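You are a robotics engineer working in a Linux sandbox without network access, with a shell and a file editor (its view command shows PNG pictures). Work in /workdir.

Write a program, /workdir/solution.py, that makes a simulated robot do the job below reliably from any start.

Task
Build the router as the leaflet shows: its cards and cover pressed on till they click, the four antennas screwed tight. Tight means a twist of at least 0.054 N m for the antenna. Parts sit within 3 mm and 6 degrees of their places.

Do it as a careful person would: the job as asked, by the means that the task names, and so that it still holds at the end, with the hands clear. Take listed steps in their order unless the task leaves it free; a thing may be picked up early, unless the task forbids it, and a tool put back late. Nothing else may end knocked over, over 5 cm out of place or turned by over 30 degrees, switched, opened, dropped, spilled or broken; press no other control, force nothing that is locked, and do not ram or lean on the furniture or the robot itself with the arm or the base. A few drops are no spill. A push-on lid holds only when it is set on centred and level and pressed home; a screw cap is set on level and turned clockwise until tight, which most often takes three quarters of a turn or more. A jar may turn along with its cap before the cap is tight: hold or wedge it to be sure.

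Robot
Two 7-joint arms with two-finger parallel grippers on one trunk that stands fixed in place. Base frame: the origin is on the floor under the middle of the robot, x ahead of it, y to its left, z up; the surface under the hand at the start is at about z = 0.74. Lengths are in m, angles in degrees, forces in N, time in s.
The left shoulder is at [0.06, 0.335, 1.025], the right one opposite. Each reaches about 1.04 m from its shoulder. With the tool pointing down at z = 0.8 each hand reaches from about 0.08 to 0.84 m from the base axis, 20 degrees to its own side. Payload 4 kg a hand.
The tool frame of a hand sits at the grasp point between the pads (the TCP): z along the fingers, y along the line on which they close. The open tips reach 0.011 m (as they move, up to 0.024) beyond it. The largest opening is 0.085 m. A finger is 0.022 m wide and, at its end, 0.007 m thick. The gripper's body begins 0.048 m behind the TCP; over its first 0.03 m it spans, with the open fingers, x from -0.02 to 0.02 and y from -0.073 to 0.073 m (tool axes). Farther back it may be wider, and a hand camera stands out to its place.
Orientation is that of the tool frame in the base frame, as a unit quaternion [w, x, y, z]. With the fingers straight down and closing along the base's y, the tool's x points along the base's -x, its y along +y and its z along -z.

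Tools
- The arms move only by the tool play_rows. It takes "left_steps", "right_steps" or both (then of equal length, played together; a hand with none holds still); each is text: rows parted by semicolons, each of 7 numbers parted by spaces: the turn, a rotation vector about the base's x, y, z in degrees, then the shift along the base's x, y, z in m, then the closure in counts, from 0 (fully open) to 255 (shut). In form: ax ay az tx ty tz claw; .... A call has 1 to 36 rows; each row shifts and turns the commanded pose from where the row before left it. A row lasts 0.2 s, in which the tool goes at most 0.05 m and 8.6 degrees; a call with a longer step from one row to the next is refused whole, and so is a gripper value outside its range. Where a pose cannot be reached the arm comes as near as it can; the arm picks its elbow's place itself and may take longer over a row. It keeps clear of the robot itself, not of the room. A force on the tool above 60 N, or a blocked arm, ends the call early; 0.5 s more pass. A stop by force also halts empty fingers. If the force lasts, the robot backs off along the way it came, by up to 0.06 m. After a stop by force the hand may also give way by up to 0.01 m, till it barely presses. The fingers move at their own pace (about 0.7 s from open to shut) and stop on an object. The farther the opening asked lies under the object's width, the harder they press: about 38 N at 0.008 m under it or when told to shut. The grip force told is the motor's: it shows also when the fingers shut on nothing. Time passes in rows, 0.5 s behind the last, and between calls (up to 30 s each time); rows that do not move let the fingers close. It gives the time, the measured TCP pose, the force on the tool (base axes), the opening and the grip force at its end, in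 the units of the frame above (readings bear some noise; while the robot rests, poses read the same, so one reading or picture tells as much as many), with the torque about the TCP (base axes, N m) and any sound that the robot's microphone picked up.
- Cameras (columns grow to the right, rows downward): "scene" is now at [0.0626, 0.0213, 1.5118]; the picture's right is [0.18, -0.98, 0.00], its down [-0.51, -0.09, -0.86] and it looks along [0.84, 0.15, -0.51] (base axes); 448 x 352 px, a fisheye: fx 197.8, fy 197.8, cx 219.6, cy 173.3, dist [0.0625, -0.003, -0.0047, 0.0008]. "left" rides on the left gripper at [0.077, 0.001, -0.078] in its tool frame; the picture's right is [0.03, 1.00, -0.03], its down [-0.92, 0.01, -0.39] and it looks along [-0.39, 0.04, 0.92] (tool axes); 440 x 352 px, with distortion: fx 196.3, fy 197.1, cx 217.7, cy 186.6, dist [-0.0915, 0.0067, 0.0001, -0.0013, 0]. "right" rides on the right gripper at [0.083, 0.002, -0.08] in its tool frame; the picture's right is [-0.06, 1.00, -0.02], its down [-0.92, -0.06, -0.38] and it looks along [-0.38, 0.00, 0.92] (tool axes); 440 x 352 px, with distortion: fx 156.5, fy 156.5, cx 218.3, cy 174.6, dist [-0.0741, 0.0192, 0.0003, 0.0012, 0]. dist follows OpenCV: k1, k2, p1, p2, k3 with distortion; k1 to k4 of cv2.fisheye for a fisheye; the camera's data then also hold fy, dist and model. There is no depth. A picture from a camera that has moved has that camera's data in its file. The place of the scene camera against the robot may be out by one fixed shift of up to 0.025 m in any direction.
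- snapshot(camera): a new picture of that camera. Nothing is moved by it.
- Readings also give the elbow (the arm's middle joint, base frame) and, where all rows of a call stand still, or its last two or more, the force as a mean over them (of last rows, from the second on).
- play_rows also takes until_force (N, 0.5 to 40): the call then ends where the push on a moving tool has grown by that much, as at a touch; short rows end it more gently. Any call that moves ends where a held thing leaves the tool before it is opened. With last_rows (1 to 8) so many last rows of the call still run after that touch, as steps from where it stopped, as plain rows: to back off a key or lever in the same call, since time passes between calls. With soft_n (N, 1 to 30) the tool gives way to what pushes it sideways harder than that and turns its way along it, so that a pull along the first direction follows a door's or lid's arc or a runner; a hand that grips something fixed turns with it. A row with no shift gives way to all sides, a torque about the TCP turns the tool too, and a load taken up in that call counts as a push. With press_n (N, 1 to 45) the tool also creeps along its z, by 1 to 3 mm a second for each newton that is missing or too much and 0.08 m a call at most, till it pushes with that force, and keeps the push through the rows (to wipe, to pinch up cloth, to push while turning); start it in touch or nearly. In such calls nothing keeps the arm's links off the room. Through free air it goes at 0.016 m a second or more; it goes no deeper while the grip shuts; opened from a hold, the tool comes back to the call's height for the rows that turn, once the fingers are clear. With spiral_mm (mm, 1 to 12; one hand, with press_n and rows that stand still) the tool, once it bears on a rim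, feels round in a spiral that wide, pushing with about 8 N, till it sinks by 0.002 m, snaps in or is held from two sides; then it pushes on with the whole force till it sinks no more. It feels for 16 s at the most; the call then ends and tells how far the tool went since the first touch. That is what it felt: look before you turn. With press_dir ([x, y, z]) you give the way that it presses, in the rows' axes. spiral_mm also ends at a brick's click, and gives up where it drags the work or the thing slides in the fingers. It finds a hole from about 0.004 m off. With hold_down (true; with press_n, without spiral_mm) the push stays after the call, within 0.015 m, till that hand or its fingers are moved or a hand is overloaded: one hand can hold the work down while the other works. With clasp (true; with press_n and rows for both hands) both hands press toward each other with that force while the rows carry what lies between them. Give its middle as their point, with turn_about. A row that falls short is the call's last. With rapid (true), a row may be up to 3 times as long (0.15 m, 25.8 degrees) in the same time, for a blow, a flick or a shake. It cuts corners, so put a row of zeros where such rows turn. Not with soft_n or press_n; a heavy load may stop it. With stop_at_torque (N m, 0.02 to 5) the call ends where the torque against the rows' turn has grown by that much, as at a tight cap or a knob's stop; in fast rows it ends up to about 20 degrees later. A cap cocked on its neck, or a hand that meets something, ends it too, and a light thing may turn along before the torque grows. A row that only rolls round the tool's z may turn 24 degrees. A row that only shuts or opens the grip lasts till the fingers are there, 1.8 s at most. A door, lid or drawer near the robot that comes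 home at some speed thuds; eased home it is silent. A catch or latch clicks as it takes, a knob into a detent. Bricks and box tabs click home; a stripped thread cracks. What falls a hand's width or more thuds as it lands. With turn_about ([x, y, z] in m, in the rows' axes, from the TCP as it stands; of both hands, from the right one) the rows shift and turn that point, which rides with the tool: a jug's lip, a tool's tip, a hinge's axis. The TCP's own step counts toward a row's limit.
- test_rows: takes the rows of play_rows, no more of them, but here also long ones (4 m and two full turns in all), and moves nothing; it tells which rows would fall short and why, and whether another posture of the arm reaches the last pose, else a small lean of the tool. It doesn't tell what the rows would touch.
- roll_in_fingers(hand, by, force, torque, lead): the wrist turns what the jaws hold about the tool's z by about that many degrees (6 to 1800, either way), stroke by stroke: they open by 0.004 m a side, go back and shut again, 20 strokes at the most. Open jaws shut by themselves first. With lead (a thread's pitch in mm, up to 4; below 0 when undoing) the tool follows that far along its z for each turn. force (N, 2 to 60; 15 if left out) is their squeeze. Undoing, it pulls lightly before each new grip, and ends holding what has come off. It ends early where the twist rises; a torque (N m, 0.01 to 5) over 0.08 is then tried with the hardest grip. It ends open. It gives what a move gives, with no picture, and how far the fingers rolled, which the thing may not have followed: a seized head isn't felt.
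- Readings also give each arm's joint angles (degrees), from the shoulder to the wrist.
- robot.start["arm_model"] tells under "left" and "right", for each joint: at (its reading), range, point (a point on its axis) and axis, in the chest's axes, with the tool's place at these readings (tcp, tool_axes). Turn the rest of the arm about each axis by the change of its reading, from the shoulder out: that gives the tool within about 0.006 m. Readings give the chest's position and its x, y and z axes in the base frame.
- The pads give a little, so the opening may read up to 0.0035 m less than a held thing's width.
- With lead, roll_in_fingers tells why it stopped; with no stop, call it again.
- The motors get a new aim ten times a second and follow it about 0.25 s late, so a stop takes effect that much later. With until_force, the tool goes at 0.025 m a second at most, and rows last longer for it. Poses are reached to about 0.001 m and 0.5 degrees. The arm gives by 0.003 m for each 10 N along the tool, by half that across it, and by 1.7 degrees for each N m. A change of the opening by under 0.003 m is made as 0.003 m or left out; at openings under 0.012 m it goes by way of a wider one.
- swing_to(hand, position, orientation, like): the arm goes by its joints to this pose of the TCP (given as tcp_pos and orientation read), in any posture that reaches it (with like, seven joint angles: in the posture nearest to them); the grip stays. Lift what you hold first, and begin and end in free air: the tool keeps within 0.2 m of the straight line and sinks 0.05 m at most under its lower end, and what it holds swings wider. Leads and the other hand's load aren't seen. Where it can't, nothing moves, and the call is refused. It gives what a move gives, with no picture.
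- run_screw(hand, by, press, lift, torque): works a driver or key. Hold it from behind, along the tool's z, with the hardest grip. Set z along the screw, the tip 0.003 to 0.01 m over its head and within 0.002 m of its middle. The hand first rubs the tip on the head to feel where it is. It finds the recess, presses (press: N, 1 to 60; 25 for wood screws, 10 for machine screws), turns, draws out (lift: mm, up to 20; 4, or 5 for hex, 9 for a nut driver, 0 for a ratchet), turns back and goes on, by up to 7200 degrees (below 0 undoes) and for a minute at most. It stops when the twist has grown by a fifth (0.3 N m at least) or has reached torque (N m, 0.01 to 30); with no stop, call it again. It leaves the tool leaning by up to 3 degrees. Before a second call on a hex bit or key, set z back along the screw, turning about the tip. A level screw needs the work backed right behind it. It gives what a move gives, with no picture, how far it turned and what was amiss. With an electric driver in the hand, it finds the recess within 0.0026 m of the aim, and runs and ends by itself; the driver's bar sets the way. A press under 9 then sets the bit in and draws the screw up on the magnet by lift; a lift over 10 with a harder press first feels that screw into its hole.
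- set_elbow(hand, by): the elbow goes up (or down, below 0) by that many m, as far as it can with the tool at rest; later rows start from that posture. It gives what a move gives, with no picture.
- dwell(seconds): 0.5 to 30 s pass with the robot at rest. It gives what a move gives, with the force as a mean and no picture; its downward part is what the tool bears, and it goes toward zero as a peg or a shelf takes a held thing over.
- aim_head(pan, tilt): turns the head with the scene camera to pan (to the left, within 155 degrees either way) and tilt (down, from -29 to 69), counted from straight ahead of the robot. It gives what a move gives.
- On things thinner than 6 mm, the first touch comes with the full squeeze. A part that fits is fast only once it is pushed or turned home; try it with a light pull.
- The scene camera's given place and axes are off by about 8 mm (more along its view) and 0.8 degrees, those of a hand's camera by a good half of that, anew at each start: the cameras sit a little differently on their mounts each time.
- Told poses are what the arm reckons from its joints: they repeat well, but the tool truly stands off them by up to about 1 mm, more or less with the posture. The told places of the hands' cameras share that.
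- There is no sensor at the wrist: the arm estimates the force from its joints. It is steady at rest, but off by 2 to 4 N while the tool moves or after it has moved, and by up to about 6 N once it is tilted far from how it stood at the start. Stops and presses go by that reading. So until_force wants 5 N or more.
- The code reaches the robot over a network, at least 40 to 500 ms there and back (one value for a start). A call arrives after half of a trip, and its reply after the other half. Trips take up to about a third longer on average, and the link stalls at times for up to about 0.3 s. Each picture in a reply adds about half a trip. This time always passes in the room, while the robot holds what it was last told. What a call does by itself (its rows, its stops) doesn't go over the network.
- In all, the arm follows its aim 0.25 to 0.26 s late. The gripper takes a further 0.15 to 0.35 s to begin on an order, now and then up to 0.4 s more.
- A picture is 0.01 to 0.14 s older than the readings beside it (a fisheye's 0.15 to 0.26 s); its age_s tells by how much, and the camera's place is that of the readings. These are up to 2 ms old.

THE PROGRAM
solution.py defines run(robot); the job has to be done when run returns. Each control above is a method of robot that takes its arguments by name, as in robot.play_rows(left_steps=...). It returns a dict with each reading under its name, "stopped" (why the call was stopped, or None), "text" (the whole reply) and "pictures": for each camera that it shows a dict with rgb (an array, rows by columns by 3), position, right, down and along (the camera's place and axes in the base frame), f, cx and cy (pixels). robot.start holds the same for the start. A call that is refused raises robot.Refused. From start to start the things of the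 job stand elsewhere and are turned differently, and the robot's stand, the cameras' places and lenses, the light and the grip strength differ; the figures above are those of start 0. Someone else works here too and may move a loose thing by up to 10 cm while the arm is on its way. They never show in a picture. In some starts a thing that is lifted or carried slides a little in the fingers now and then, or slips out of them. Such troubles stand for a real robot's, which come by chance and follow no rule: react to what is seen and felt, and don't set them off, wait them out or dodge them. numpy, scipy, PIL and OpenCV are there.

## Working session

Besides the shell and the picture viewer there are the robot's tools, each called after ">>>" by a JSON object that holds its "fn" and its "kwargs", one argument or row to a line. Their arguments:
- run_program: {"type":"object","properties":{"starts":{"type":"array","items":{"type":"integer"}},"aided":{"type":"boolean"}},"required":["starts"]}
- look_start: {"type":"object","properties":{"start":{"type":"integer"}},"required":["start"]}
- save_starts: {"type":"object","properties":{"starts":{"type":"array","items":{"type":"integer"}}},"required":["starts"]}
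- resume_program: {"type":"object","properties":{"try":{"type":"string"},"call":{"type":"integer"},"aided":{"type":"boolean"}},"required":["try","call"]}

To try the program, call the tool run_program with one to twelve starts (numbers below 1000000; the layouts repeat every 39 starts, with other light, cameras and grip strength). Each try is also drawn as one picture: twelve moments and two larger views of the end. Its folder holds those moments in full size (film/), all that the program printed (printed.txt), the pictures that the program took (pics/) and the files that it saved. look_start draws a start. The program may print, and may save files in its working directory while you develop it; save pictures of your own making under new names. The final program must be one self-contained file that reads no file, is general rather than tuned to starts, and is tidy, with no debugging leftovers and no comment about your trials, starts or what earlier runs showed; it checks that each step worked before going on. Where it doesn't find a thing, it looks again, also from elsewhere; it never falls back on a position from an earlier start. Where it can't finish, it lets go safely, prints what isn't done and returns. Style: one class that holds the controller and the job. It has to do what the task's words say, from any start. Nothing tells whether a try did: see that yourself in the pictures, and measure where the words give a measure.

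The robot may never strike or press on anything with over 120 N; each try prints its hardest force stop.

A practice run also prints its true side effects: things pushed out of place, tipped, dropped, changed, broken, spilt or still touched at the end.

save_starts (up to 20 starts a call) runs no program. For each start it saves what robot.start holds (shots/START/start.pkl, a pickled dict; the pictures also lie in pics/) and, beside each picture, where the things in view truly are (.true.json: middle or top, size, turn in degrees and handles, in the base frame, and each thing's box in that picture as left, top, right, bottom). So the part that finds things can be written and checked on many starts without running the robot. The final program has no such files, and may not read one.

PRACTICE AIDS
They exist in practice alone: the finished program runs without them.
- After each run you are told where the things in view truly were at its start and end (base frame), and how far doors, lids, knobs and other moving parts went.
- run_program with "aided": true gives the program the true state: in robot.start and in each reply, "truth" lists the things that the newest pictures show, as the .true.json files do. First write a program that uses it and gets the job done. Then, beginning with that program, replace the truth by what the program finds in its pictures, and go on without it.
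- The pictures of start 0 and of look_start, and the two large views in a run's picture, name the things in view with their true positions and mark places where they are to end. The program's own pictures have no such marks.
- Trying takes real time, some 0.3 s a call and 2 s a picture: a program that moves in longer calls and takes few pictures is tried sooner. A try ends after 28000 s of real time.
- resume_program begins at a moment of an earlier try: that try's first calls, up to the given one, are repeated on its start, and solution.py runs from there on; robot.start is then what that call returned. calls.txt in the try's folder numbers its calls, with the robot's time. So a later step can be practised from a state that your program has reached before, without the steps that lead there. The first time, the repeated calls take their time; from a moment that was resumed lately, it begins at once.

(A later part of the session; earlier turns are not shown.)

>>> {"fn": "run_program", "kwargs": {
  "starts": [39,44,51,56],
  "aided": true
}}

```text
start 39: the program ran to its end; ended at 1814 s after 770 calls; force stops 0; side effects: none; picture: runs/022_start39/film.png
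truly, at the start (base frame, m): main board middle [0.517, -0.246, 0.76], turned -96.0 degrees; copper heat sink middle [0.763, -0.149, 0.755], turned 64.0 degrees; small heat sink middle [0.669, -0.172, 0.754], turned -71.0 degrees; small heat sink middle [0.619, -0.167, 0.754], turned -113.0 degrees; cooling fan middle [0.624, -0.293, 0.753], turned 164.0 degrees; backup battery middle [0.569, -0.395, 0.748], turned -179.0 degrees; light guide middle [0.819, -0.201, 0.749], turned -74.0 degrees; blue radio card middle [0.784, -0.302, 0.751], turned 2.0 degrees; red radio card middle [0.806, -0.372, 0.744], turned -63.0 degrees; yellow radio card middle [0.714, -0.32, 0.751], turned 145.0 degrees; router cover middle [0.602, 0.322, 0.761], turned -95.0 degrees; antenna middle [0.759, 0.402, 0.812], turned -69.0 degrees; antenna middle [0.739, 0.36, 0.812], turned 148.0 degrees; antenna middle [0.759, 0.273, 0.812], turned -144.0 degrees; antenna middle [0.75, 0.23, 0.812], turned -93.0 degrees; teal router board middle [0.653, 0.05, 0.75], turned -93.0 degrees
truly, at the end (base frame, m): main board middle [0.517, -0.246, 0.76], turned -96.0 degrees; copper heat sink middle [0.763, -0.149, 0.755], turned 64.0 degrees; small heat sink middle [0.619, -0.168, 0.754], turned -113.0 degrees; cooling fan middle [0.624, -0.294, 0.753], turned 164.0 degrees; backup battery middle [0.569, -0.395, 0.748], turned -179.0 degrees; light guide middle [0.819, -0.201, 0.749], turned -74.0 degrees; blue radio card middle [0.784, -0.303, 0.751], turned 2.0 degrees; red radio card middle [0.806, -0.372, 0.744], turned -62.0 degrees; router cover middle [0.678, 0.048, 0.778], turned 87.0 degrees; antenna middle [0.757, 0.13, 0.829], turned 124.0 degrees; antenna middle [0.754, 0.073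, 0.829], turned -10.0 degrees; antenna middle [0.751, 0.015, 0.829], turned 42.0 degrees; antenna middle [0.837, 0.088, 0.746], turned 10.0 degrees
antenna FAILED go into its place")
RuntimeError: the antenna won't go into its place
Not done: main board, battery, blue card, red card, yellow card, copper heat sink, fan, light guide, small heat sink, small heat sink.
wall 2146 sim 1814 pics 203

start 44: the program ran to its end; ended at 1972 s after 773 calls; force stops 0; side effects: none; picture: runs/022_start44/film.png
truly, at the start (base frame, m): main board middle [0.416, -0.317, 0.768], turned 87.0 degrees; copper heat sink middle [0.61, -0.104, 0.765], turned -53.0 degrees; small heat sink middle [0.501, -0.342, 0.764], turned -146.0 degrees; small heat sink middle [0.679, -0.119, 0.764], turned 79.0 degrees; cooling fan middle [0.638, -0.258, 0.762], turned 21.0 degrees; backup battery middle [0.697, -0.304, 0.766], turned 86.0 degrees; light guide middle [0.677, -0.169, 0.766], turned 81.0 degrees; blue radio card middle [0.607, -0.186, 0.761], turned 66.0 degrees; red radio card middle [0.701, -0.199, 0.761], turned 88.0 degrees; yellow radio card middle [0.55, -0.316, 0.761], turned 160.0 degrees; router cover middle [0.43, 0.322, 0.771], turned -86.0 degrees; antenna middle [0.563, 0.439, 0.822], turned -54.0 degrees; antenna middle [0.579, 0.399, 0.822], turned -26.0 degrees; antenna middle [0.569, 0.29, 0.822], turned -103.0 degrees; antenna middle [0.593, 0.254, 0.822], turned -84.0 degrees; teal router board middle [0.524, 0.059, 0.76], turned -84.0 degrees
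truly, at the end (base frame, m): main board middle [0.416, -0.318, 0.768], turned 87.0 degrees; copper heat sink middle [0.61, -0.104, 0.765], turned -53.0 degrees; small heat sink middle [0.501, -0.342, 0.764], turned -146.0 degrees; small heat sink middle [0.68, -0.119, 0.764], turned 79.0 degrees; cooling fan middle [0.638, -0.258, 0.762], turned 21.0 degrees; backup battery middle [0.697, -0.304, 0.766], turned 86.0 degrees; light guide middle [0.677, -0.169, 0.766], turned 81.0 degrees; blue radio card middle [0.607, -0.186, 0.761], turned 66.0 degrees; red radio card middle [0.701, -0.199, 0.761], turned 88.0 degrees; yellow radio card middle [0.55, -0.316, 0.761], turned 160.0 degrees; router cover middle [0.551, 0.061, 0.788], turned -84.0 degrees; antenna middle [0.929, 0.464, 0.755], turned 17.0 degrees; antenna middle [0.622, 0.098, 0.839], turned -118.0 degrees; antenna middle [0.628, 0.04, 0.839], turned 32.0 degrees; antenna middle [0.459, 0.292, 0.822], turned -9.0 degrees
antenna FAILED go into its place")
RuntimeError: the antenna won't go into its place
antenna FAILED go into its place")
RuntimeError: the antenna won't go into its place
Not done: main board, battery, blue card, red card, yellow card, copper heat sink, fan, light guide, small heat sink, small heat sink.
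wall 2444 sim 1972 pics 210

start 51: the program ran to its end; ended at 2306 s after 980 calls; force stops 0; side effects: none; picture: runs/022_start51/film.png
truly, at the start (base frame, m): main board middle [0.533, -0.284, 0.764], turned -167.0 degrees; copper heat sink middle [0.703, -0.158, 0.76], turned 101.0 degrees; small heat sink middle [0.426, -0.252, 0.751], turned -80.0 degrees; small heat sink middle [0.657, -0.372, 0.759], turned 89.0 degrees; cooling fan middle [0.678, -0.303, 0.757], turned 131.0 degrees; backup battery middle [0.729, -0.343, 0.761], turned 131.0 degrees; light guide middle [0.75, -0.2, 0.761], turned 84.0 degrees; blue radio card middle [0.73, -0.409, 0.756], turned 109.0 degrees; red radio card middle [0.657, -0.409, 0.756], turned 159.0 degrees; yellow radio card middle [0.611, -0.349, 0.756], turned -83.0 degrees; router cover middle [0.564, 0.289, 0.766], turned -95.0 degrees; antenna middle [0.742, 0.363, 0.818], turned -168.0 degrees; antenna middle [0.737, 0.292, 0.818], turned 4.0 degrees; antenna middle [0.719, 0.232, 0.818], turned 104.0 degrees; antenna middle [0.716, 0.193, 0.818], turned -93.0 degrees; teal router board middle [0.615, 0.009, 0.755], turned -93.0 degrees
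truly, at the end (base frame, m): main board middle [0.533, -0.283, 0.764], turned -167.0 degrees; copper heat sink middle [0.703, -0.158, 0.76], turned 101.0 degrees; small heat sink middle [0.426, -0.252, 0.751], turned -80.0 degrees; cooling fan middle [0.678, -0.304, 0.757], turned 131.0 degrees; backup battery middle [0.729, -0.344, 0.761], turned 131.0 degrees; light guide middle [0.75, -0.2, 0.761], turned 84.0 degrees; blue radio card middle [0.73, -0.409, 0.756], turned 109.0 degrees; red radio card middle [0.657, -0.409, 0.756], turned 159.0 degrees; yellow radio card middle [0.611, -0.35, 0.756], turned -83.0 degrees; router cover middle [0.641, 0.007, 0.784], turned -93.0 degrees; antenna middle [0.722, 0.091, 0.836], turned -105.0 degrees; antenna middle [0.85, 0.082, 0.75], turned 176.0 degrees; antenna middle [0.716, -0.027, 0.836], turned -83.0 degrees; antenna middle [0.712, -0.086, 0.836], turned 138.0 degrees
antenna FAILED go into its place")
RuntimeError: the antenna won't go into its place
Not done: main board, battery, blue card, red card, yellow card, copper heat sink, fan, light guide, small heat sink, small heat sink, antenna.
wall 2754 sim 2306 pics 238

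start 56: the program ran to its end; ended at 1666 s after 721 calls; force stops 0; side effects: none; picture: runs/022_start56/film.png
truly, at the start (base frame, m): main board middle [0.483, -0.388, 0.75], turned 49.0 degrees; copper heat sink middle [0.787, -0.3, 0.744], turned 24.0 degrees; small heat sink middle [0.609, -0.22, 0.746], turned 103.0 degrees; small heat sink middle [0.5, -0.186, 0.746], turned 10.0 degrees; cooling fan middle [0.619, -0.401, 0.744], turned 57.0 degrees; backup battery middle [0.682, -0.282, 0.747], turned -34.0 degrees; light guide middle [0.727, -0.367, 0.748], turned 7.0 degrees; blue radio card middle [0.58, -0.285, 0.743], turned -175.0 degrees; red radio card middle [0.753, -0.423, 0.743], turned 42.0 degrees; yellow radio card middle [0.664, -0.433, 0.743], turned -28.0 degrees; router cover middle [0.596, 0.262, 0.753], turned -98.0 degrees; antenna middle [0.748, 0.333, 0.806], turned 41.0 degrees; antenna middle [0.774, 0.269, 0.806], turned 12.0 degrees; antenna middle [0.75, 0.242, 0.806], turned 24.0 degrees; antenna middle [0.747, 0.158, 0.806], turned -96.0 degrees; teal router board middle [0.635, -0.025, 0.741], turned -96.0 degrees
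truly, at the end (base frame, m): main board middle [0.483, -0.39, 0.75], turned 49.0 degrees; copper heat sink middle [0.789, -0.301, 0.744], turned 23.0 degrees; small heat sink middle [0.609, -0.221, 0.746], turned 103.0 degrees; small heat sink middle [0.5, -0.187, 0.746], turned 10.0 degrees; cooling fan middle [0.619, -0.402, 0.744], turned 57.0 degrees; backup battery middle [0.682, -0.282, 0.747], turned -34.0 degrees; light guide middle [0.727, -0.367, 0.748], turned 7.0 degrees; blue radio card middle [0.581, -0.285, 0.743], turned -175.0 degrees; red radio card middle [0.753, -0.424, 0.743], turned 42.0 degrees; yellow radio card middle [0.664, -0.434, 0.743], turned -28.0 degrees; router cover middle [0.662, -0.029, 0.771], turned 84.0 degrees; antenna middle [0.749, 0.053, 0.824], turned -52.0 degrees; antenna middle [0.743, -0.007, 0.824], turned -37.0 degrees; antenna middle [0.737, -0.067, 0.824], turned 179.0 degrees; antenna middle [0.73, -0.127, 0.824], turned -136.0 degrees
Not done: main board, battery, blue card, red card, yellow card, copper heat sink, fan, light guide, small heat sink, small heat sink.
wall 2017 sim 1666 pics 151
```

```bash
cd /workdir && ls runs | tail -5 && python sm.py runs/022_* | cut -c1-400 | head -80; python t32.py runs/022_* | cut -c1-300 | head -40; wc -l src/*.py
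```

```text
021_start50
022_start39
022_start44
022_start51
022_start56
# 022_start39
 cove@66 L notake? L ok snap22 
 ante@116 L DROP? noplan?*744 STOP?17 Rrest notake? Lrest notake FAILED 
 ante@370 L DROP L ok 
 ante@494 L DROP L ok 
 ante@618 L DROP L ok 
# 022_start44
 cove@66? R ok snap30 
 ante@102 L DROP?? Lrest L ld-3.2,-0.0 thud? Lrest L SLIP? Lrest Rrest? L thud? Lrest thud SLIP Rrest FAILED 
 ante@343 L DROP L ok 
 ante@448 L DROP? Lrest L ok 
 ante@598 L DROP?14 Lrest notake?? Lrest notake? Lrest notake?? Lrest notake?? Lrest notake? Rrest notake? Rrest notake?? Rrest notake? Lrest notake FAILED 
# 022_start51
 cove@66? L notake? L thud SLIP? L ok snap38 
 ante@138 L DROP? Rrest SLIP notake? Lrest notake? Lrest L ld-3.0,0.0 ld-2.1,0.0 thud? Lrest notake? Lrest notake? Lrest L ok 
 ante@427 L thud DROP? Lrest Lrest L ok NOT-FAST ok 
 ante@646 L DROP? Lrest notake?*44 R notake?4 Rrest notake?? Rrest notake?? Lrest notake?? Rrest notake FAILED 
 ante@842 L DROP? Lrest L ok 
# 022_start56
 cove@66? L ok snap30 
 ante@101 L DROP?? Lrest R ok 
 ante@239 L DROP L ok 
 ante@363 L DROP?5 Lrest thud?? Lrest notake?? Lrest L ok 
 ante@565 L DROP?5 Lrest L ok 
39 anten p49 guess [-29  56] true [-48 145  -1] t90 y10 got e2 t90 0.73 noplan 
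39 anten p151 guess [-226   57] true [-228   56   65] t0 y-145 got e1 t0 c1.4 
39 anten p169 guess [-314   32] true [-315   32   65] t0 y162 got e1 t0 c1.4 
39 anten p187 guess [-355   50] true [-356   50   65] t0 y-65 got e1 t0 c0.7 
44 anten p42 guess [ 9 58] true [ -7 169  -1] t90 y-163 got e3 t90 0.66 0.64 c18.4
44 anten p66 guess [-119  -27] true [-184   19    7] t90 y70 got e2 t91 0.80 c4.8 
44 anten p91 guess [-239  -80] true [-301  -91    7] t90 y-165 got e1 t90 c9.6 
44 anten p102 guess [-224   29] true [-224   31   66] t0 y-100 got e1 t0 c0.4 
44 anten p120 guess [-220   55] true [-218   13    7] t90 y176 got e1 t90 0.74 c8.7 
44 anten p147 guess [-266   49] true [-360  406    0] t90 y17 got e675 t90 0.27 0.11 c5.6
51 cover p41 guess [ -1 -12] true [-52 -23  35] t7 y-93 got e1 t6 0.76 c1.0 
51 anten p56 guess [ 8 60] true [-12 145  -1] t90 y-3 got e1 t90 0.68 c22.4 
51 anten p63 guess [-11 144] true [-19 157  -1] t90 y-4 got e2 t90 0.67 c13.2 
51 anten p111 guess [-117   57] true [-155  164   -1] t90 y12 got e1 t90 0.71 c11.7 
51 anten p147 guess [-103   65] true [-87 181  -1] t90 y178 got e1 t90 0.69 c16.6 
51 anten p217 guess [-243   66] true [-227   97    7] t90 y-161 got e1 t91 0.71 c6.0 
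56 anten p42 guess [-86  56] true [-178   34    8] t90 y85 got e2 t90 0.66 0.65 c2.5
56 anten p67 guess [-277   46] true [-278   47   69] t0 y28 got e1 t0 c1.5 
56 anten p85 guess [-108   67] true [-134   38   38] t73 y15 got e7 t107 0.49 0.08 c10.4
56 anten p127 guess [-210   53] true [-205   27    8] t90 y170 got e2 t90 0.50 0.11 c4.3
  148 src/a_geo.py
  183 src/b_shapes.py
  185 src/c_fit.py
  114 src/d_search.py
  737 src/e_class.py
 1367 total
```

```bash
cd /workdir && cat src/e_class.py
```

```text
# ---------------------------------------------------------------- the controller and the job

INSIDE = ["main board", "blue card", "red card", "yellow card", "small heat sink", "copper heat sink",
          "light guide", "battery", "fan"]
SIDES = [(0, 0), (10, 30), (10, -30)]
TALL_SIDES = [(0, 0), (45, -25), (45, 25)]


class RouterBuilder:
    """Finds the parts with the hands' cameras and fits them in the leaflet's order."""

    def __init__(self, robot):
        self.robot, self.now, self.clicked = robot, robot.start, False
        self.hand = "right"
        self.arms = {}
        for hand, side in HANDS.items():
            shoulder = np.add(robot.start["arm_model"][hand]["point"][1], robot.start["chest position"]) * 1000
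            bracket = inv(self.pose(hand)) @ camera_pose(robot.start["pictures"][hand])
            self.arms[hand] = Record(shoulder=shoulder, bracket=bracket, mount=np.eye(4), aim=self.pose(hand), opening=WIDE,
                                     home=frame((400, 420 * side, 1050)) @ spin(180) @ DOWN, white=None, whiter=None)
        self.scale, self.mat, self.load, self.holders = 0.96, None, None, []
        self.parts = [Record(name=name, sort=sort, pose=None, seat=None, done=not sort.seats, tries=0, ghosts=[], misses=[])
                      for name, sort in KINDS.items() for _ in sort.seats or [None]]
        self.shell = self.parts[0]

    # ------------------------------------------------------------ what is where

    @property
    def arm(self):
        return self.arms[self.hand]

    @property
    def zoom(self):
        return np.diag([self.scale] * 3 + [1])

    def named(self, *names):
        return [part for part in self.parts if part.name in names]

    def middle(self, part, pose=None):
        return carry(part.pose if pose is None else pose, UP * part.sort.size[2] * self.scale / 2)

    def top(self, part, pose):
        """The corners of a part's top."""
        return carry(pose @ self.zoom @ part.sort.box, CUBE[1::2])

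    def likes(self, part, pose):
        """The poses in which a part looks the same as in this one."""
        return np.array([pose @ spin(turn) for turn in range(0, 360, part.sort.repeat)])

    def seat(self, part):
        return self.named(part.sort.base)[0].pose @ frame(np.multiply(part.seat, self.scale))

    def near_seat(self, part, pose, within):
        return bool(part.seat) and norm(self.seat(part)[:2, 3] - self.middle(part, pose)[:2]) < within

    def over(self, box, point):
        """Whether a point is over or under one of the bench's boxes."""
        return np.abs(carry(inv(self.mat @ self.zoom @ box), point)[:2]).max() < 1

    def sits(self, part):
        """Whether a part lies in its seat, as last seen. What is yet to be made fast may stand a little proud."""
        sort = part.sort
        error = inv(self.seat(part)) @ part.pose
        turn = math.remainder(heading(error[:, 0]), sort.repeat)
        proud = np.sort(self.top(part, error)[:, 2])[2:].mean() - sort.size[2] * self.scale - 2 * bool(sort.fixing)
        return norm(self.middle(part, error)[:2]) < 3.5 and -6 < proud < min(0.7 * sort.depth, 3.3) and tilt(error) < 8 and abs(turn) < 8

    def others(self, part):
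        """The things that may hide a part: all that are known, but for those that it may have been put on."""
        return [other for other in self.parts if other.pose is not None and other is not part
                and not (part.tries and other.name in ("shell", "main board"))]

    def neighbours(self, part, within):
        """The loose parts that lie less than some way from a part, the nearest first."""
        def gap(other):
            return gaps(part.pose @ self.zoom @ part.sort.box[None], other.pose @ self.zoom @ other.sort.box, within)[0]

        return sorted((other for other in self.parts if other is not part and not other.done and gap(other) < within), key=gap)

    def blocks(self, but=None):
        """The boxes of all that is known to stand on the bench."""
        return [box for part in self.parts if part.pose is not None and part is not but
                for box in part.pose @ self.zoom @ part.sort.blocks]

    def obstacles(self, but=None):
        if self.mat is None:
            return np.array([block((200, 1200), (-900, 900), (0, 900))])
        unseen = [UNSEEN] * all(part.pose is None for part in self.named("antenna"))
        return np.array([self.mat @ self.zoom @ box for box in [TABLE, MAT, *RAILS, *unseen]] + self.holders + self.blocks(but))

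    def clearance(self, poses):
        """How near the hand and its load come to anything in these poses."""
        boxes = gripper(self.arm.opening)
        if self.load:
            boxes = np.r_[boxes, inv(self.load.tool) @ self.zoom @ self.load.part.sort.blocks]
        theirs = self.obstacles(self.load and self.load.part)
        if self.mat is not None:
            theirs = np.r_[theirs, [self.mat @ LEAFLET]]
        return gaps(np.array(poses)[:, None] @ boxes, theirs).min()

    # ------------------------------------------------------------ moving

    def pose(self, hand=None):
        w, x, y, z = self.now[f"{hand or self.hand}_orientation"]
        return frame(np.multiply(self.now[f"{hand or self.hand}_tcp_pos"], 1000),
                     Rotation.from_quat([x, y, z, w]).as_rotvec(degrees=True))

    def width(self):
        return max(self.now[f"{self.hand}_gripper_width"] * 1000, 0)

    def posture(self, hand, pose):
        """The joint angles that give a pose with the elbow up; None if they come near a limit or a straight wrist."""
        upper, fore, wrist = 421, 314, 309.5
        reach = carry(pose, (0, 0, -wrist)) - self.arms[hand].shoulder
        span = norm(reach)
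        if not 280 < span < 722 or reach[0] < 220:
            return None
        elbow = math.acos((span ** 2 - upper ** 2 - fore ** 2) / (2 * upper * fore))
        pitch = math.acos(reach[2] / span) - math.atan2(fore * math.sin(elbow), upper + fore * math.cos(elbow))
        pitch, elbow, side = math.degrees(pitch), math.degrees(elbow), HANDS[hand]
        rest = nod(-pitch - elbow) @ spin(-heading(reach)) @ pose
        joints = [-side * heading(reach), pitch, 0, elbow, side * heading(rest[:2, 2]), tilt(rest), -side * heading(rest[2, :2])]
        return joints if rest[0, 2] > 0.3 and joints[5] < 110 and abs(joints[6]) < 145 else None

    def play(self, poses, **options):
        """Moves the working hand through poses, one to a row. Tells whether it got to the last."""
        arm = self.arm
        claw = round(255 * (1 - arm.opening / WIDE))
        for first in range(0, len(poses), 36):
            rows = []
            for pose in poses[first:first + 36]:
                step, arm.aim = step_between(arm.aim, pose), pose
                rows.append("%.4f %.4f %.4f %.6f %.6f %.6f %d" % (*step[3:], *step[:3] / 1000, claw))
            self.now = self.robot.play_rows(**{f"{self.hand}_steps": ";".join(rows)}, **options)
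            self.clicked |= any(sound in str(self.now.get("heard")) for sound in ("snap", "click"))
            if self.load:
                self.load.part.pose = self.pose() @ inv(self.load.tool)
            if self.now["stopped"] or "press_n" in options or norm(step_between(arm.aim, self.pose())) > 6:
                arm.aim = self.pose()
                return False
        return True

    def swing(self, pose):
        """Goes to a pose by the joints, which brings the arm back into its usual posture, if it finds a way."""
        x, y, z, w = Rotation.from_matrix(pose[:3, :3]).as_quat().tolist()
        with contextlib.suppress(self.robot.Refused):
            self.now = self.robot.swing_to(hand=self.hand, position=(pose[:3, 3] / 1000).tolist(), orientation=[w, x, y, z],
                                           like=self.posture(self.hand, pose))
            self.arm.aim = self.pose() if self.now["stopped"] else pose

    def route(self, start, end, pace=40):
        """Poses along a straight line, on which the wrist rolls the way that keeps it off its stops."""
        ends = []
        for pose in (start, end):
            lean = bend(-UP, pose[:3, 2])
            outward = heading(pose[:3, 3] - self.arm.shoulder)
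            roll = heading((spin(-outward) @ frame(turn=-lean) @ pose)[:, 0])
            ends.append(np.r_[pose[:3, 3], lean, outward + roll])
        way = ends[1] - ends[0]
        count = math.ceil(max(norm(way[:3]) / pace, (norm(way[3:6]) + abs(way[6])) / 8.4, 0.5))
        return [frame(at[:3], at[3:6]) @ spin(at[6] + 180) @ DOWN for at in np.linspace(*ends, count + 1)[1:]]

    def shift(self, by, pace=15, **options):
        return self.play(self.route(self.arm.aim, frame(by) @ self.arm.aim, pace), **options)

    def set_fingers(self, opening):
        self.arm.opening = min(opening, WIDE)
        self.play([self.arm.aim])

    def path(self, goal):
        """The lowest way to a goal, up, across and down, that is clear and within reach."""
        start, best = self.arm.aim, None
        for height in min(start[2, 3], goal[2, 3]) + np.arange(0, 300, 20):
            up, over = (raised(pose, max(height - pose[2, 3], 0)) for pose in (start, goal))
            merit = min(self.clearance([up] + self.route(up, over, 12)), 10)
            merit -= 3 * sum(self.posture(self.hand, pose) is None for pose in [up] + self.route(up, over))
            if best is None or merit > best[0] + 1:
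                best = merit, up, over
            if merit == 10:
                break
        corners = [start, *best[1:], goal]
        return [pose for here, there in zip(corners, corners[1:]) if norm(step_between(here, there)) > 1e-3
                for pose in self.route(here, there) + [there]] or [goal]

    def travel(self, goal):
        """Takes the working hand to a pose through free air. Tells whether it got there, with its load."""
        for attempt in range(3):
            joints = self.now[f"{self.hand}_joint angles"]
            if attempt == 2 or joints[1] < -10 or abs(joints[2]) > 90:
                self.go_home()
            if self.play(self.path(goal)):
                return self.holding() or not self.load
            if self.load and not self.holding():
                break
        return False

    def go_home(self):
        """Takes the working hand aside, and its elbow back up."""
        there = self.play(self.path(self.arm.home)) or self.play(self.path(self.arm.home))
        if not there or abs(self.now[f"{self.hand}_joint angles"][2]) > 20:
            self.shift(UP * max(self.arm.home[2, 3] - self.arm.aim[2, 3], 0), 40)
            self.swing(self.arm.home)

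    def use(self, hand):
        """Makes a hand the working one; the other gets out of its way."""
        if hand != self.hand:
            self.go_home()
            self.hand = hand

    def line_up(self, target, way):
        """Comes in to a pose from the side of `way`, and again with a better aim while the arm's friction leaves it off."""
        aim = target
        for _ in range(4):
            steps = [frame(way * height) @ aim for height in (9, 6, 3, 1, 0)]
            self.play(self.route(self.arm.aim, steps[0]) + steps)
            error = step_between(self.pose(), target)
            if not 0.3 < norm(np.cross(error[:3], way)) < 4:
                return
            aim = placed(frame(turn=error[3:] * 0.7) @ aim, aim[:3, 3] + error[:3] * 0.9)

    def feel(self, goal, way, past, pace=1.0):
        """Goes on to `past` beyond a goal unless something is touched. Gives how far short of the goal it ends."""
        short = (self.pose() - goal)[:3, 3] @ way
        while True:
            through = self.shift(-way * (short + past), pace, until_force=6)
            before, short = short, (self.pose() - goal)[:3, 3] @ way
            if through or short < 1.5 or before - short < 0.7:
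                return short

    # ------------------------------------------------------------ looking

    def picture(self):
        """A view from the working hand, in which its own fingers are marked as not clear."""
        arm = self.arm
        view = straighten(self.robot.snapshot(camera=self.hand)["pictures"][self.hand])
        view.camera = view.told @ arm.mount
        view.clear &= 1 - cv2.dilate(shadow(view, self.pose() @ gripper(self.width())[:-1]), np.ones((3, 3)))
        teal = None if arm.whiter is None else self.mat_colour(view)
        view.white = arm.white = arm.white if teal is None else np.float32(teal * arm.whiter)
        return view

    def mat_colour(self, view):
        colours, valid = plan_view(view, self.mat @ frame((0, -38, 0)), 390, 140, 6, view.clear & 1 - shadow(view, self.blocks()))
        return np.median(colours[valid > 0], axis=0) + 1 if valid.sum() > 150 else None

    def vantage(self, point, distance, outward, across, roll):
        """The reachable, free pose nearest to one from which the camera sees a point from a given side."""
        facing = spin(heading(point - self.arm.shoulder))
        for more, farther in sorted(itertools.product(range(-60, 61, 4), range(0, 200, 20)), key=lambda c: abs(c[0]) + c[1] / 8):
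            sight = facing @ frame(turn=(across, -outward - more, 0))
            pose = sight @ spin(180 + roll) @ nod(13) @ DOWN
            pose = placed(pose, point + sight[:3, 2] * (distance + farther) - carry(pose, self.arm.bracket[:3, 3]))
            if self.posture(self.hand, pose) and self.clearance([pose]) > 14:
                return pose
        return self.arm.home

    def look(self, point, distance, outward=0, across=0, roll=0):
        self.arm.opening = WIDE
        self.travel(self.vantage(point, distance, outward, across, roll))
        return self.picture()

    def look_round(self, point, distance, sides):
        """Views of a point from several sides, by the working hand if it is near enough."""
        if norm((point - self.arm.shoulder)[:2]) > 840:
            self.use(min(HANDS, key=lambda hand: norm(point - self.arms[hand].shoulder)))
        return [self.look(point, distance, *side) for side in sides]

    def sights(self, part, pose, views):
        """Pairs each view with the pixels in which nothing known can hide the part. In a socket only its top counts."""
        whole = pose @ self.zoom @ part.sort.box
        boxes = [box for other in self.others(part) for box in other.pose @ self.zoom @ other.sort.blocks]
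        sights = [(view, view.clear & 1 - shadow(view, [box for box in boxes if may_hide(box, whole, view.camera[:3, 3])]))
                  for view in views]
        if part.name in INSIDE and self.near_seat(part, pose, 8) and tilt(pose) < 25:
            x, y, z = part.sort.size / (2, 2, 1) + ((-2, -2, -11) if part.name == "main board" else 4)
            top = pose @ self.zoom @ block((-x, x), (-y, y), (z - 5, z - 1))
            return [(view, clear & shadow(view, [top])) for view, clear in sights]
        return sights

    def resting(self, part, pose):
        """The pose, flat on the table, on the mat or in its seat, that a part seen in about this pose would have."""
< truncated lines 284-459 >
...ripper(min(round(grip.width + 2 * room, 1), WIDE)) for room in rooms])
                spare = np.minimum.accumulate(gaps(boxes, obstacles, 1.0).min(1)) + 0.2
                misses = sum(norm((tool - missed)[:3, 3]) < 15 and abs(tool[:, 1] @ missed[:, 1]) > 0.9 for missed in part.misses)
                room = rooms[max((spare > 0).sum() - 2 * misses, 1) - 1]
                cost = (grip.cost / 2 + 25 / room ** 2 + 3 * misses + 6 * max(-spare[0], 0) + awkwardness(tool)
                        - gaps(boxes[0], self.mat @ LEAFLET, 0.0).sum() / 25)
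                for hand in hands if spare[0] > -2.5 else ():
                    total = cost + (postures[hand][6] / 130) ** 2 + 0.3 * (hand != self.hand)
                    if total < best[hand].cost:
                        best[hand] = Record(cost=total, hand=hand, grip=grip, pose=like, opening=grip.width + 1.3 * room + 2)
            found += best.values()
        return found

    def rests(self, part, faces):
        """Poses on some of its faces in which a part may be put down, at the best free spot of each half of the mat."""
        size, others = part.sort.size * self.scale, self.obstacles(part)[2:]
        best = []
        for side in (-1, 1):
            places = np.array(list(itertools.product(np.arange(0, 341, 20) * side, range(-140, 41, 20), [0])))
            spots = np.array([self.mat @ frame(place) for place in places])
            room = np.minimum(gaps(spots @ block((-1, 1), (-1, 1), (0, 10)), others, norm(size) / 2 + 35), places[:, 1] + 200)
            choice = np.argmax(room - norm(spots[:, :2, 3] - (600, 0), axis=1) / 20)
            best.append((room[choice], spots[choice]))
        return [spot @ spin(turn) @ grounded(face, size) for room, spot in best if room > max(best[0][0], best[1][0]) - 15
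                for face in faces for turn in range(0, 360 if tilt(face) else part.sort.repeat, 45)]

    def plan(self, part, aside=False):
        """The first of the fewest and easiest moves that bring a part to its seat, or else `aside` to a free spot.

        A part that has fallen over is first stood up at a free spot.
        """
        fallen = tilt(part.pose) > 35
        options = grips(part.sort, self.scale) + (corner_grips(part.sort, self.scale) if fallen else [])
        goals = self.rests(part, FACES[:1]) if aside or fallen else [self.seat(part)]
        holds = [self.holds(part, pose, options) for pose in (part.pose, *goals)]
        if min(first.cost + last.cost for row in holds[1:] for first, last in zip(holds[0], row)) > 11:
            faces = [nod(90) @ spin(turn) for turn in range(0, part.sort.repeat, 90)] if fallen else FACES[:1]
            holds += [self.holds(part, pose, options) for pose in self.rests(part, faces)]
        costs = np.array([[hold.cost for hold in row] for row in holds])
        moves = costs[:, None] + costs + 5
        to_go = np.full(len(holds), math.inf)
        to_go[1:1 + len(goals)] = 0
        for _ in range(3):
            to_go = np.minimum(to_go, (moves.min(2) + to_go).min(1))
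        total = moves[0] + to_go[:, None]
        stop, choice = np.unravel_index(total.argmin(), total.shape)
        return Record(first=holds[0][choice], last=holds[stop][choice], seating=stop == 1 and not (aside or fallen),
                      cost=total.min(), cramped=costs[0].min() > 9)

    # ------------------------------------------------------------ handling

    def holding(self):
        return bool(self.load) and abs(self.width() - self.load.width) < 4.5

    def let_go(self, opening, rise):
        self.load = None
        self.set_fingers(opening)
        self.shift(rising(self.arm.aim) * rise)

    def take(self, part, hold, views):
        """Picks a part up, after a last look that it still lies there. Tells whether the fingers got hold of it."""
        self.use(hold.hand)
        part.pose, grip = hold.pose, hold.grip
        way, bite = rising(part.pose @ grip.tool), part.sort.size[2] - part.sort.lows[0]
        self.arm.opening = min(hold.opening, WIDE)
        goal = part.pose @ grip.tool
        if self.travel(frame(way * (bite + 22)) @ goal):
            view = self.picture()
            pose = min(self.likes(part, self.refine(part, part.pose, views + [view])[1]), key=lambda like: norm(like - hold.pose))
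            score = resemblance(part.sort.shape, pose, self.scale, self.sights(part, pose, [view]))
            if score < 0.3 or norm((pose @ grip.tool - goal)[:3, 3]) > 6:
                return False
            part.pose, goal = pose, pose @ grip.tool
            self.line_up(frame(way * (bite + 6)) @ goal, way)
            if self.feel(goal, way, 0, 2) < max(2.2, 0.35 * bite):
                self.set_fingers(0)
                error = twist(inv(goal) @ self.pose()) * (1, 0, 1, 0, 1, 0)
                self.load = Record(part=part, width=grip.width, tool=grip.tool @ frame(error[:3], error[3:]))
                if self.holding():
                    self.shift(UP * 30, 8)
                    return True
            self.let_go(hold.opening, bite + 14)
        part.misses.append(goal)
        return False

    def check_load(self, view):
        """Notes whether the part has slid along the pads."""
        part, across = self.load.part, self.pose()[:3, 1]
        seen = fit(part.sort.shape, part.pose, self.scale, self.sights(part, part.pose, [view]), (2, 2), (1.1, 0.5)).pose
        slide = (seen - part.pose)[:3, 3]
        slide -= across * (across @ slide)
        if norm(slide) > 2:
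            part.pose = frame(slide) @ part.pose
            self.load.tool = inv(part.pose) @ self.pose()

    def lower(self, part, hold):
        """Lowers the load into its seat, feeling round for it if it comes down on the rim. Tells whether it went in."""
        depth, turn = part.sort.depth * self.scale, spin(round(heading((inv(self.seat(part)) @ hold.pose)[:, 0]) / 15) * 15)
        if not self.travel(raised(self.seat(part) @ turn @ self.load.tool, depth + 12)):
            return False
        view = self.picture()
        self.check_load(view)
        self.check_base(part, [view])
        goal = self.seat(part) @ turn @ self.load.tool
        enough = 0.4 * depth + (1.1 if part.sort.fixing else 0.4)
        self.line_up(raised(goal, depth + 2.5), UP)
        if self.feel(goal, UP, 5) > enough and self.holding():
            self.play([self.arm.aim] * 3, press_n=8, spiral_mm=3, press_dir=[0, 0, -1])
        return (self.pose() - goal)[2, 3] < enough + 0.3

    def set_down(self, pose):
        """Carries the load to a pose on the bench and lowers it till it bears. Tells whether it got there."""
        goal = pose @ self.load.tool
        return self.travel(raised(goal, 12)) and self.feel(goal, UP, 10) < 5

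    def put(self, plan):
        """Carries the load to its seat or to a free spot and leaves it there; failing that, where it was taken from."""
        part, hold = self.load.part, plan.last
        for _ in range(3):
            if not self.holding() or (self.lower(part, hold) if plan.seating else self.set_down(hold.pose)):
                break
        if self.holding() and norm((part.pose - hold.pose)[:3, 3]) > 18:
            self.set_down(plan.first.pose)
        if self.holding():
            self.let_go(min(hold.opening, hold.grip.width + 9), part.sort.size[2] - part.sort.lows[0] + 20)
        else:
            self.load = None
            part.pose = self.resting(part, part.pose)

    def move(self, part, plan, views):
        if plan.cost < math.inf and self.take(part, plan.first, views):
            part.tries, part.ghosts, self.clicked = part.tries + 1, [], False
            self.put(plan)
        else:
            part.ghosts.append(self.middle(part))

    def press(self, part):
        """Presses a part home with the shut fingertips. Tells whether it clicked or, if it has no catch, went down."""
        top, catch = self.top(part, part.pose).mean(0), part.sort.fixing == "click"
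        for lean, hand in sorted(itertools.product(range(0, 50, 5), HANDS), key=lambda c: c[0] + 22 * (c[1] != self.hand)):
            pose = spin(heading(top - self.arms[hand].shoulder) + 180) @ nod(lean) @ DOWN
            pose = placed(pose, top - carry(pose, (-min(lean, 11), 0, fingertip(0))))
            if self.posture(hand, pose) and self.posture(hand, raised(pose, 30)):
                break
        self.use(hand)
        self.arm.opening = 0
        if self.travel(raised(pose, 14)) and self.feel(pose, UP, 6, 1.5) < 7:
            for force in (22, 30, 38, 45):
                if not self.clicked:
                    self.play([self.arm.aim] * 6, press_n=force, press_dir=[0, 0, -1])
            for _ in range(8):
                if catch and not self.clicked and norm(self.now[f"{hand}_ft_force"]) < 53:
                    self.shift(-UP * 1.5)
        proud = (self.pose() - pose)[2, 3]
        for _ in range(3):
            if (self.pose() - pose)[2, 3] < 20:
                self.shift(UP * 40)
        return self.clicked if catch else proud < 2.2

    def height(self, part):
        """How high a standing antenna's foot is, measured the same way each time; None if it isn't there."""
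        sights = self.sights(part, part.pose, self.look_round(self.middle(part), 190, TALL_SIDES[1:]))
        pose = fit(part.sort.shape, raised(part.pose, -1.5), self.scale, sights, (2, 2, 4, 1, 1), (1.1, 0.5, 0.3)).pose
        return pose[2, 3] if resemblance(part.sort.shape, pose, self.scale, sights) > 0.4 else None

    def turn(self, part, angle):
        """Turns an antenna clockwise, stroke by stroke, in a grip that slips once it is tight."""
        hand, poses = self.strokes(part)
        self.use(hand)
        self.arm.opening = 26
        middle = len(poses) // 2
        reached = self.travel(raised(poses[middle], 35)) and self.feel(poses[middle], UP, 0, 4) < 4
        if reached:
            self.play(poses[middle::-1])
            for _ in range(math.ceil(angle / 8.4 / (len(poses) - 1))):
                self.set_fingers(12 * self.scale - 3)
                self.play(poses[1:])
                self.set_fingers(22)
                self.play(poses[-2::-1])
        self.shift(UP * 35)
        return reached

    def strokes(self, part):
        """The hand, and its poses, for the longest clockwise stroke on an antenna that stands on its stud."""
        obstacles, found = self.obstacles(part), []
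        for hand, grip in itertools.product(HANDS, grips(part.sort, self.scale)):
            facing = frame(part.pose[:3, 3]) @ spin(heading(part.pose[:3, 3] - self.arms[hand].shoulder) + 180)
            poses = []
            for turn in np.arange(4.2, 110, 8.4):
                ends = np.array([facing @ spin(sign * turn) @ grip.tool for sign in (1, -1)])
                if not all(self.posture(hand, raised(end, 15)) for end in ends) or gaps(ends[:, None] @ gripper(26), obstacles).min() < 5:
                    break
                poses = [ends[0], *poses, ends[1]]
            found.append((len(poses) - 2 * awkwardness(grip.tool) - 3 * (hand != self.hand), hand, poses))
        return max(found, key=lambda item: item[0])[1:]

    def screw(self, part):
        """Screws an antenna on till more turning takes it no lower. Tells whether it went down and came tight."""
        heights = [self.height(part)]
        for angle in (1200, 450, 450, 450):
            if heights[-1] and self.turn(part, angle):
                heights.append(self.height(part))
                if heights[-1] and heights[0] - heights[-1] > 1 and heights[-2] - heights[-1] < 0.4:
                    return True
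        return False

    # ------------------------------------------------------------ the job

    def install(self, part):
        """Brings a part to its seat and makes it fast, going by where it is seen to be before each move."""
        self.clicked, part.done, threaded = part.done, False, part.sort.fixing == "screw"
        for _ in range(10):
            views = self.locate(part)
            if self.near_seat(part, part.pose, 30):
                self.check_base(part, views)
            if self.sits(part):
                part.pose = self.resting(part, part.pose)
                part.done = self.screw(part) if threaded else not part.sort.fixing or self.press(part)
                if part.done:
                    return
                views = self.locate(part)
                if threaded and self.sits(part):
                    return
            plan = self.plan(part)
            crowd = [other for other in self.neighbours(part, 25) if not other.tries and len(other.misses) < 2]
            if plan.cramped and crowd:
                views = self.locate(crowd[0])
                self.move(crowd[0], self.plan(crowd[0], aside=True), views)
                crowd[0].tries += 1
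            else:
                self.move(part, plan, views)
        raise RuntimeError(f"the {part.name} won't go into its place")

    def install_all(self, name):
        for seat in KINDS[name].seats:
            part = min((part for part in self.named(name) if not part.seat), key=lambda part: norm((part.pose - self.mat)[:2, 3]))
            part.seat = seat
            self.install(part)

    def check_inside(self):
        """Looks once more, before the cover hides them, that the parts are still in their seats."""
        views = self.look_round(self.middle(self.shell), 210, SIDES)
        for part in self.named(*INSIDE[1:]):
            score, pose = self.refine(part, part.pose, views)
            if score < 0.35 or not self.near_seat(part, pose, 5):
                self.install(part)

    def survey(self):
        for self.hand in ("left", "right"):
            self.swing(self.arm.home)
        self.find_shell()
        self.calibrate("right", (10, 10, 15, FIXED, FIXED, 3, 4))
        self.calibrate("left", (1, 1, 0.5, FIXED, FIXED, 0.3))
        self.find(self.named("antenna"), [(-290, 30)])
        self.holders = [part.pose @ HOLDER for part in self.named("antenna")]
        self.find(self.named("cover"), [(-280, -80)])
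        self.use("right")
        self.find(self.named(*INSIDE), [(240, 90), (400, 90), (400, -110), (240, -110), (50, -150)])

    def build(self):
        try:
            self.survey()
            for name in INSIDE:
                self.install_all(name)
            self.check_inside()
            self.install_all("cover")
            self.install_all("antenna")
        except (RuntimeError, self.robot.Refused) as trouble:
            print(f"Stopped: {trouble}.")
            if self.holding():
                self.feel(raised(self.arm.aim, -300), UP, 0, 3)
                self.let_go(self.load.width + 10, 40)
        self.go_home()
        missing = [part.name for part in self.parts if not part.done]
        print("Not done: " + ", ".join(missing) + "." if missing else "The router is built.")


def run(robot):
    RouterBuilder(robot).build()
```

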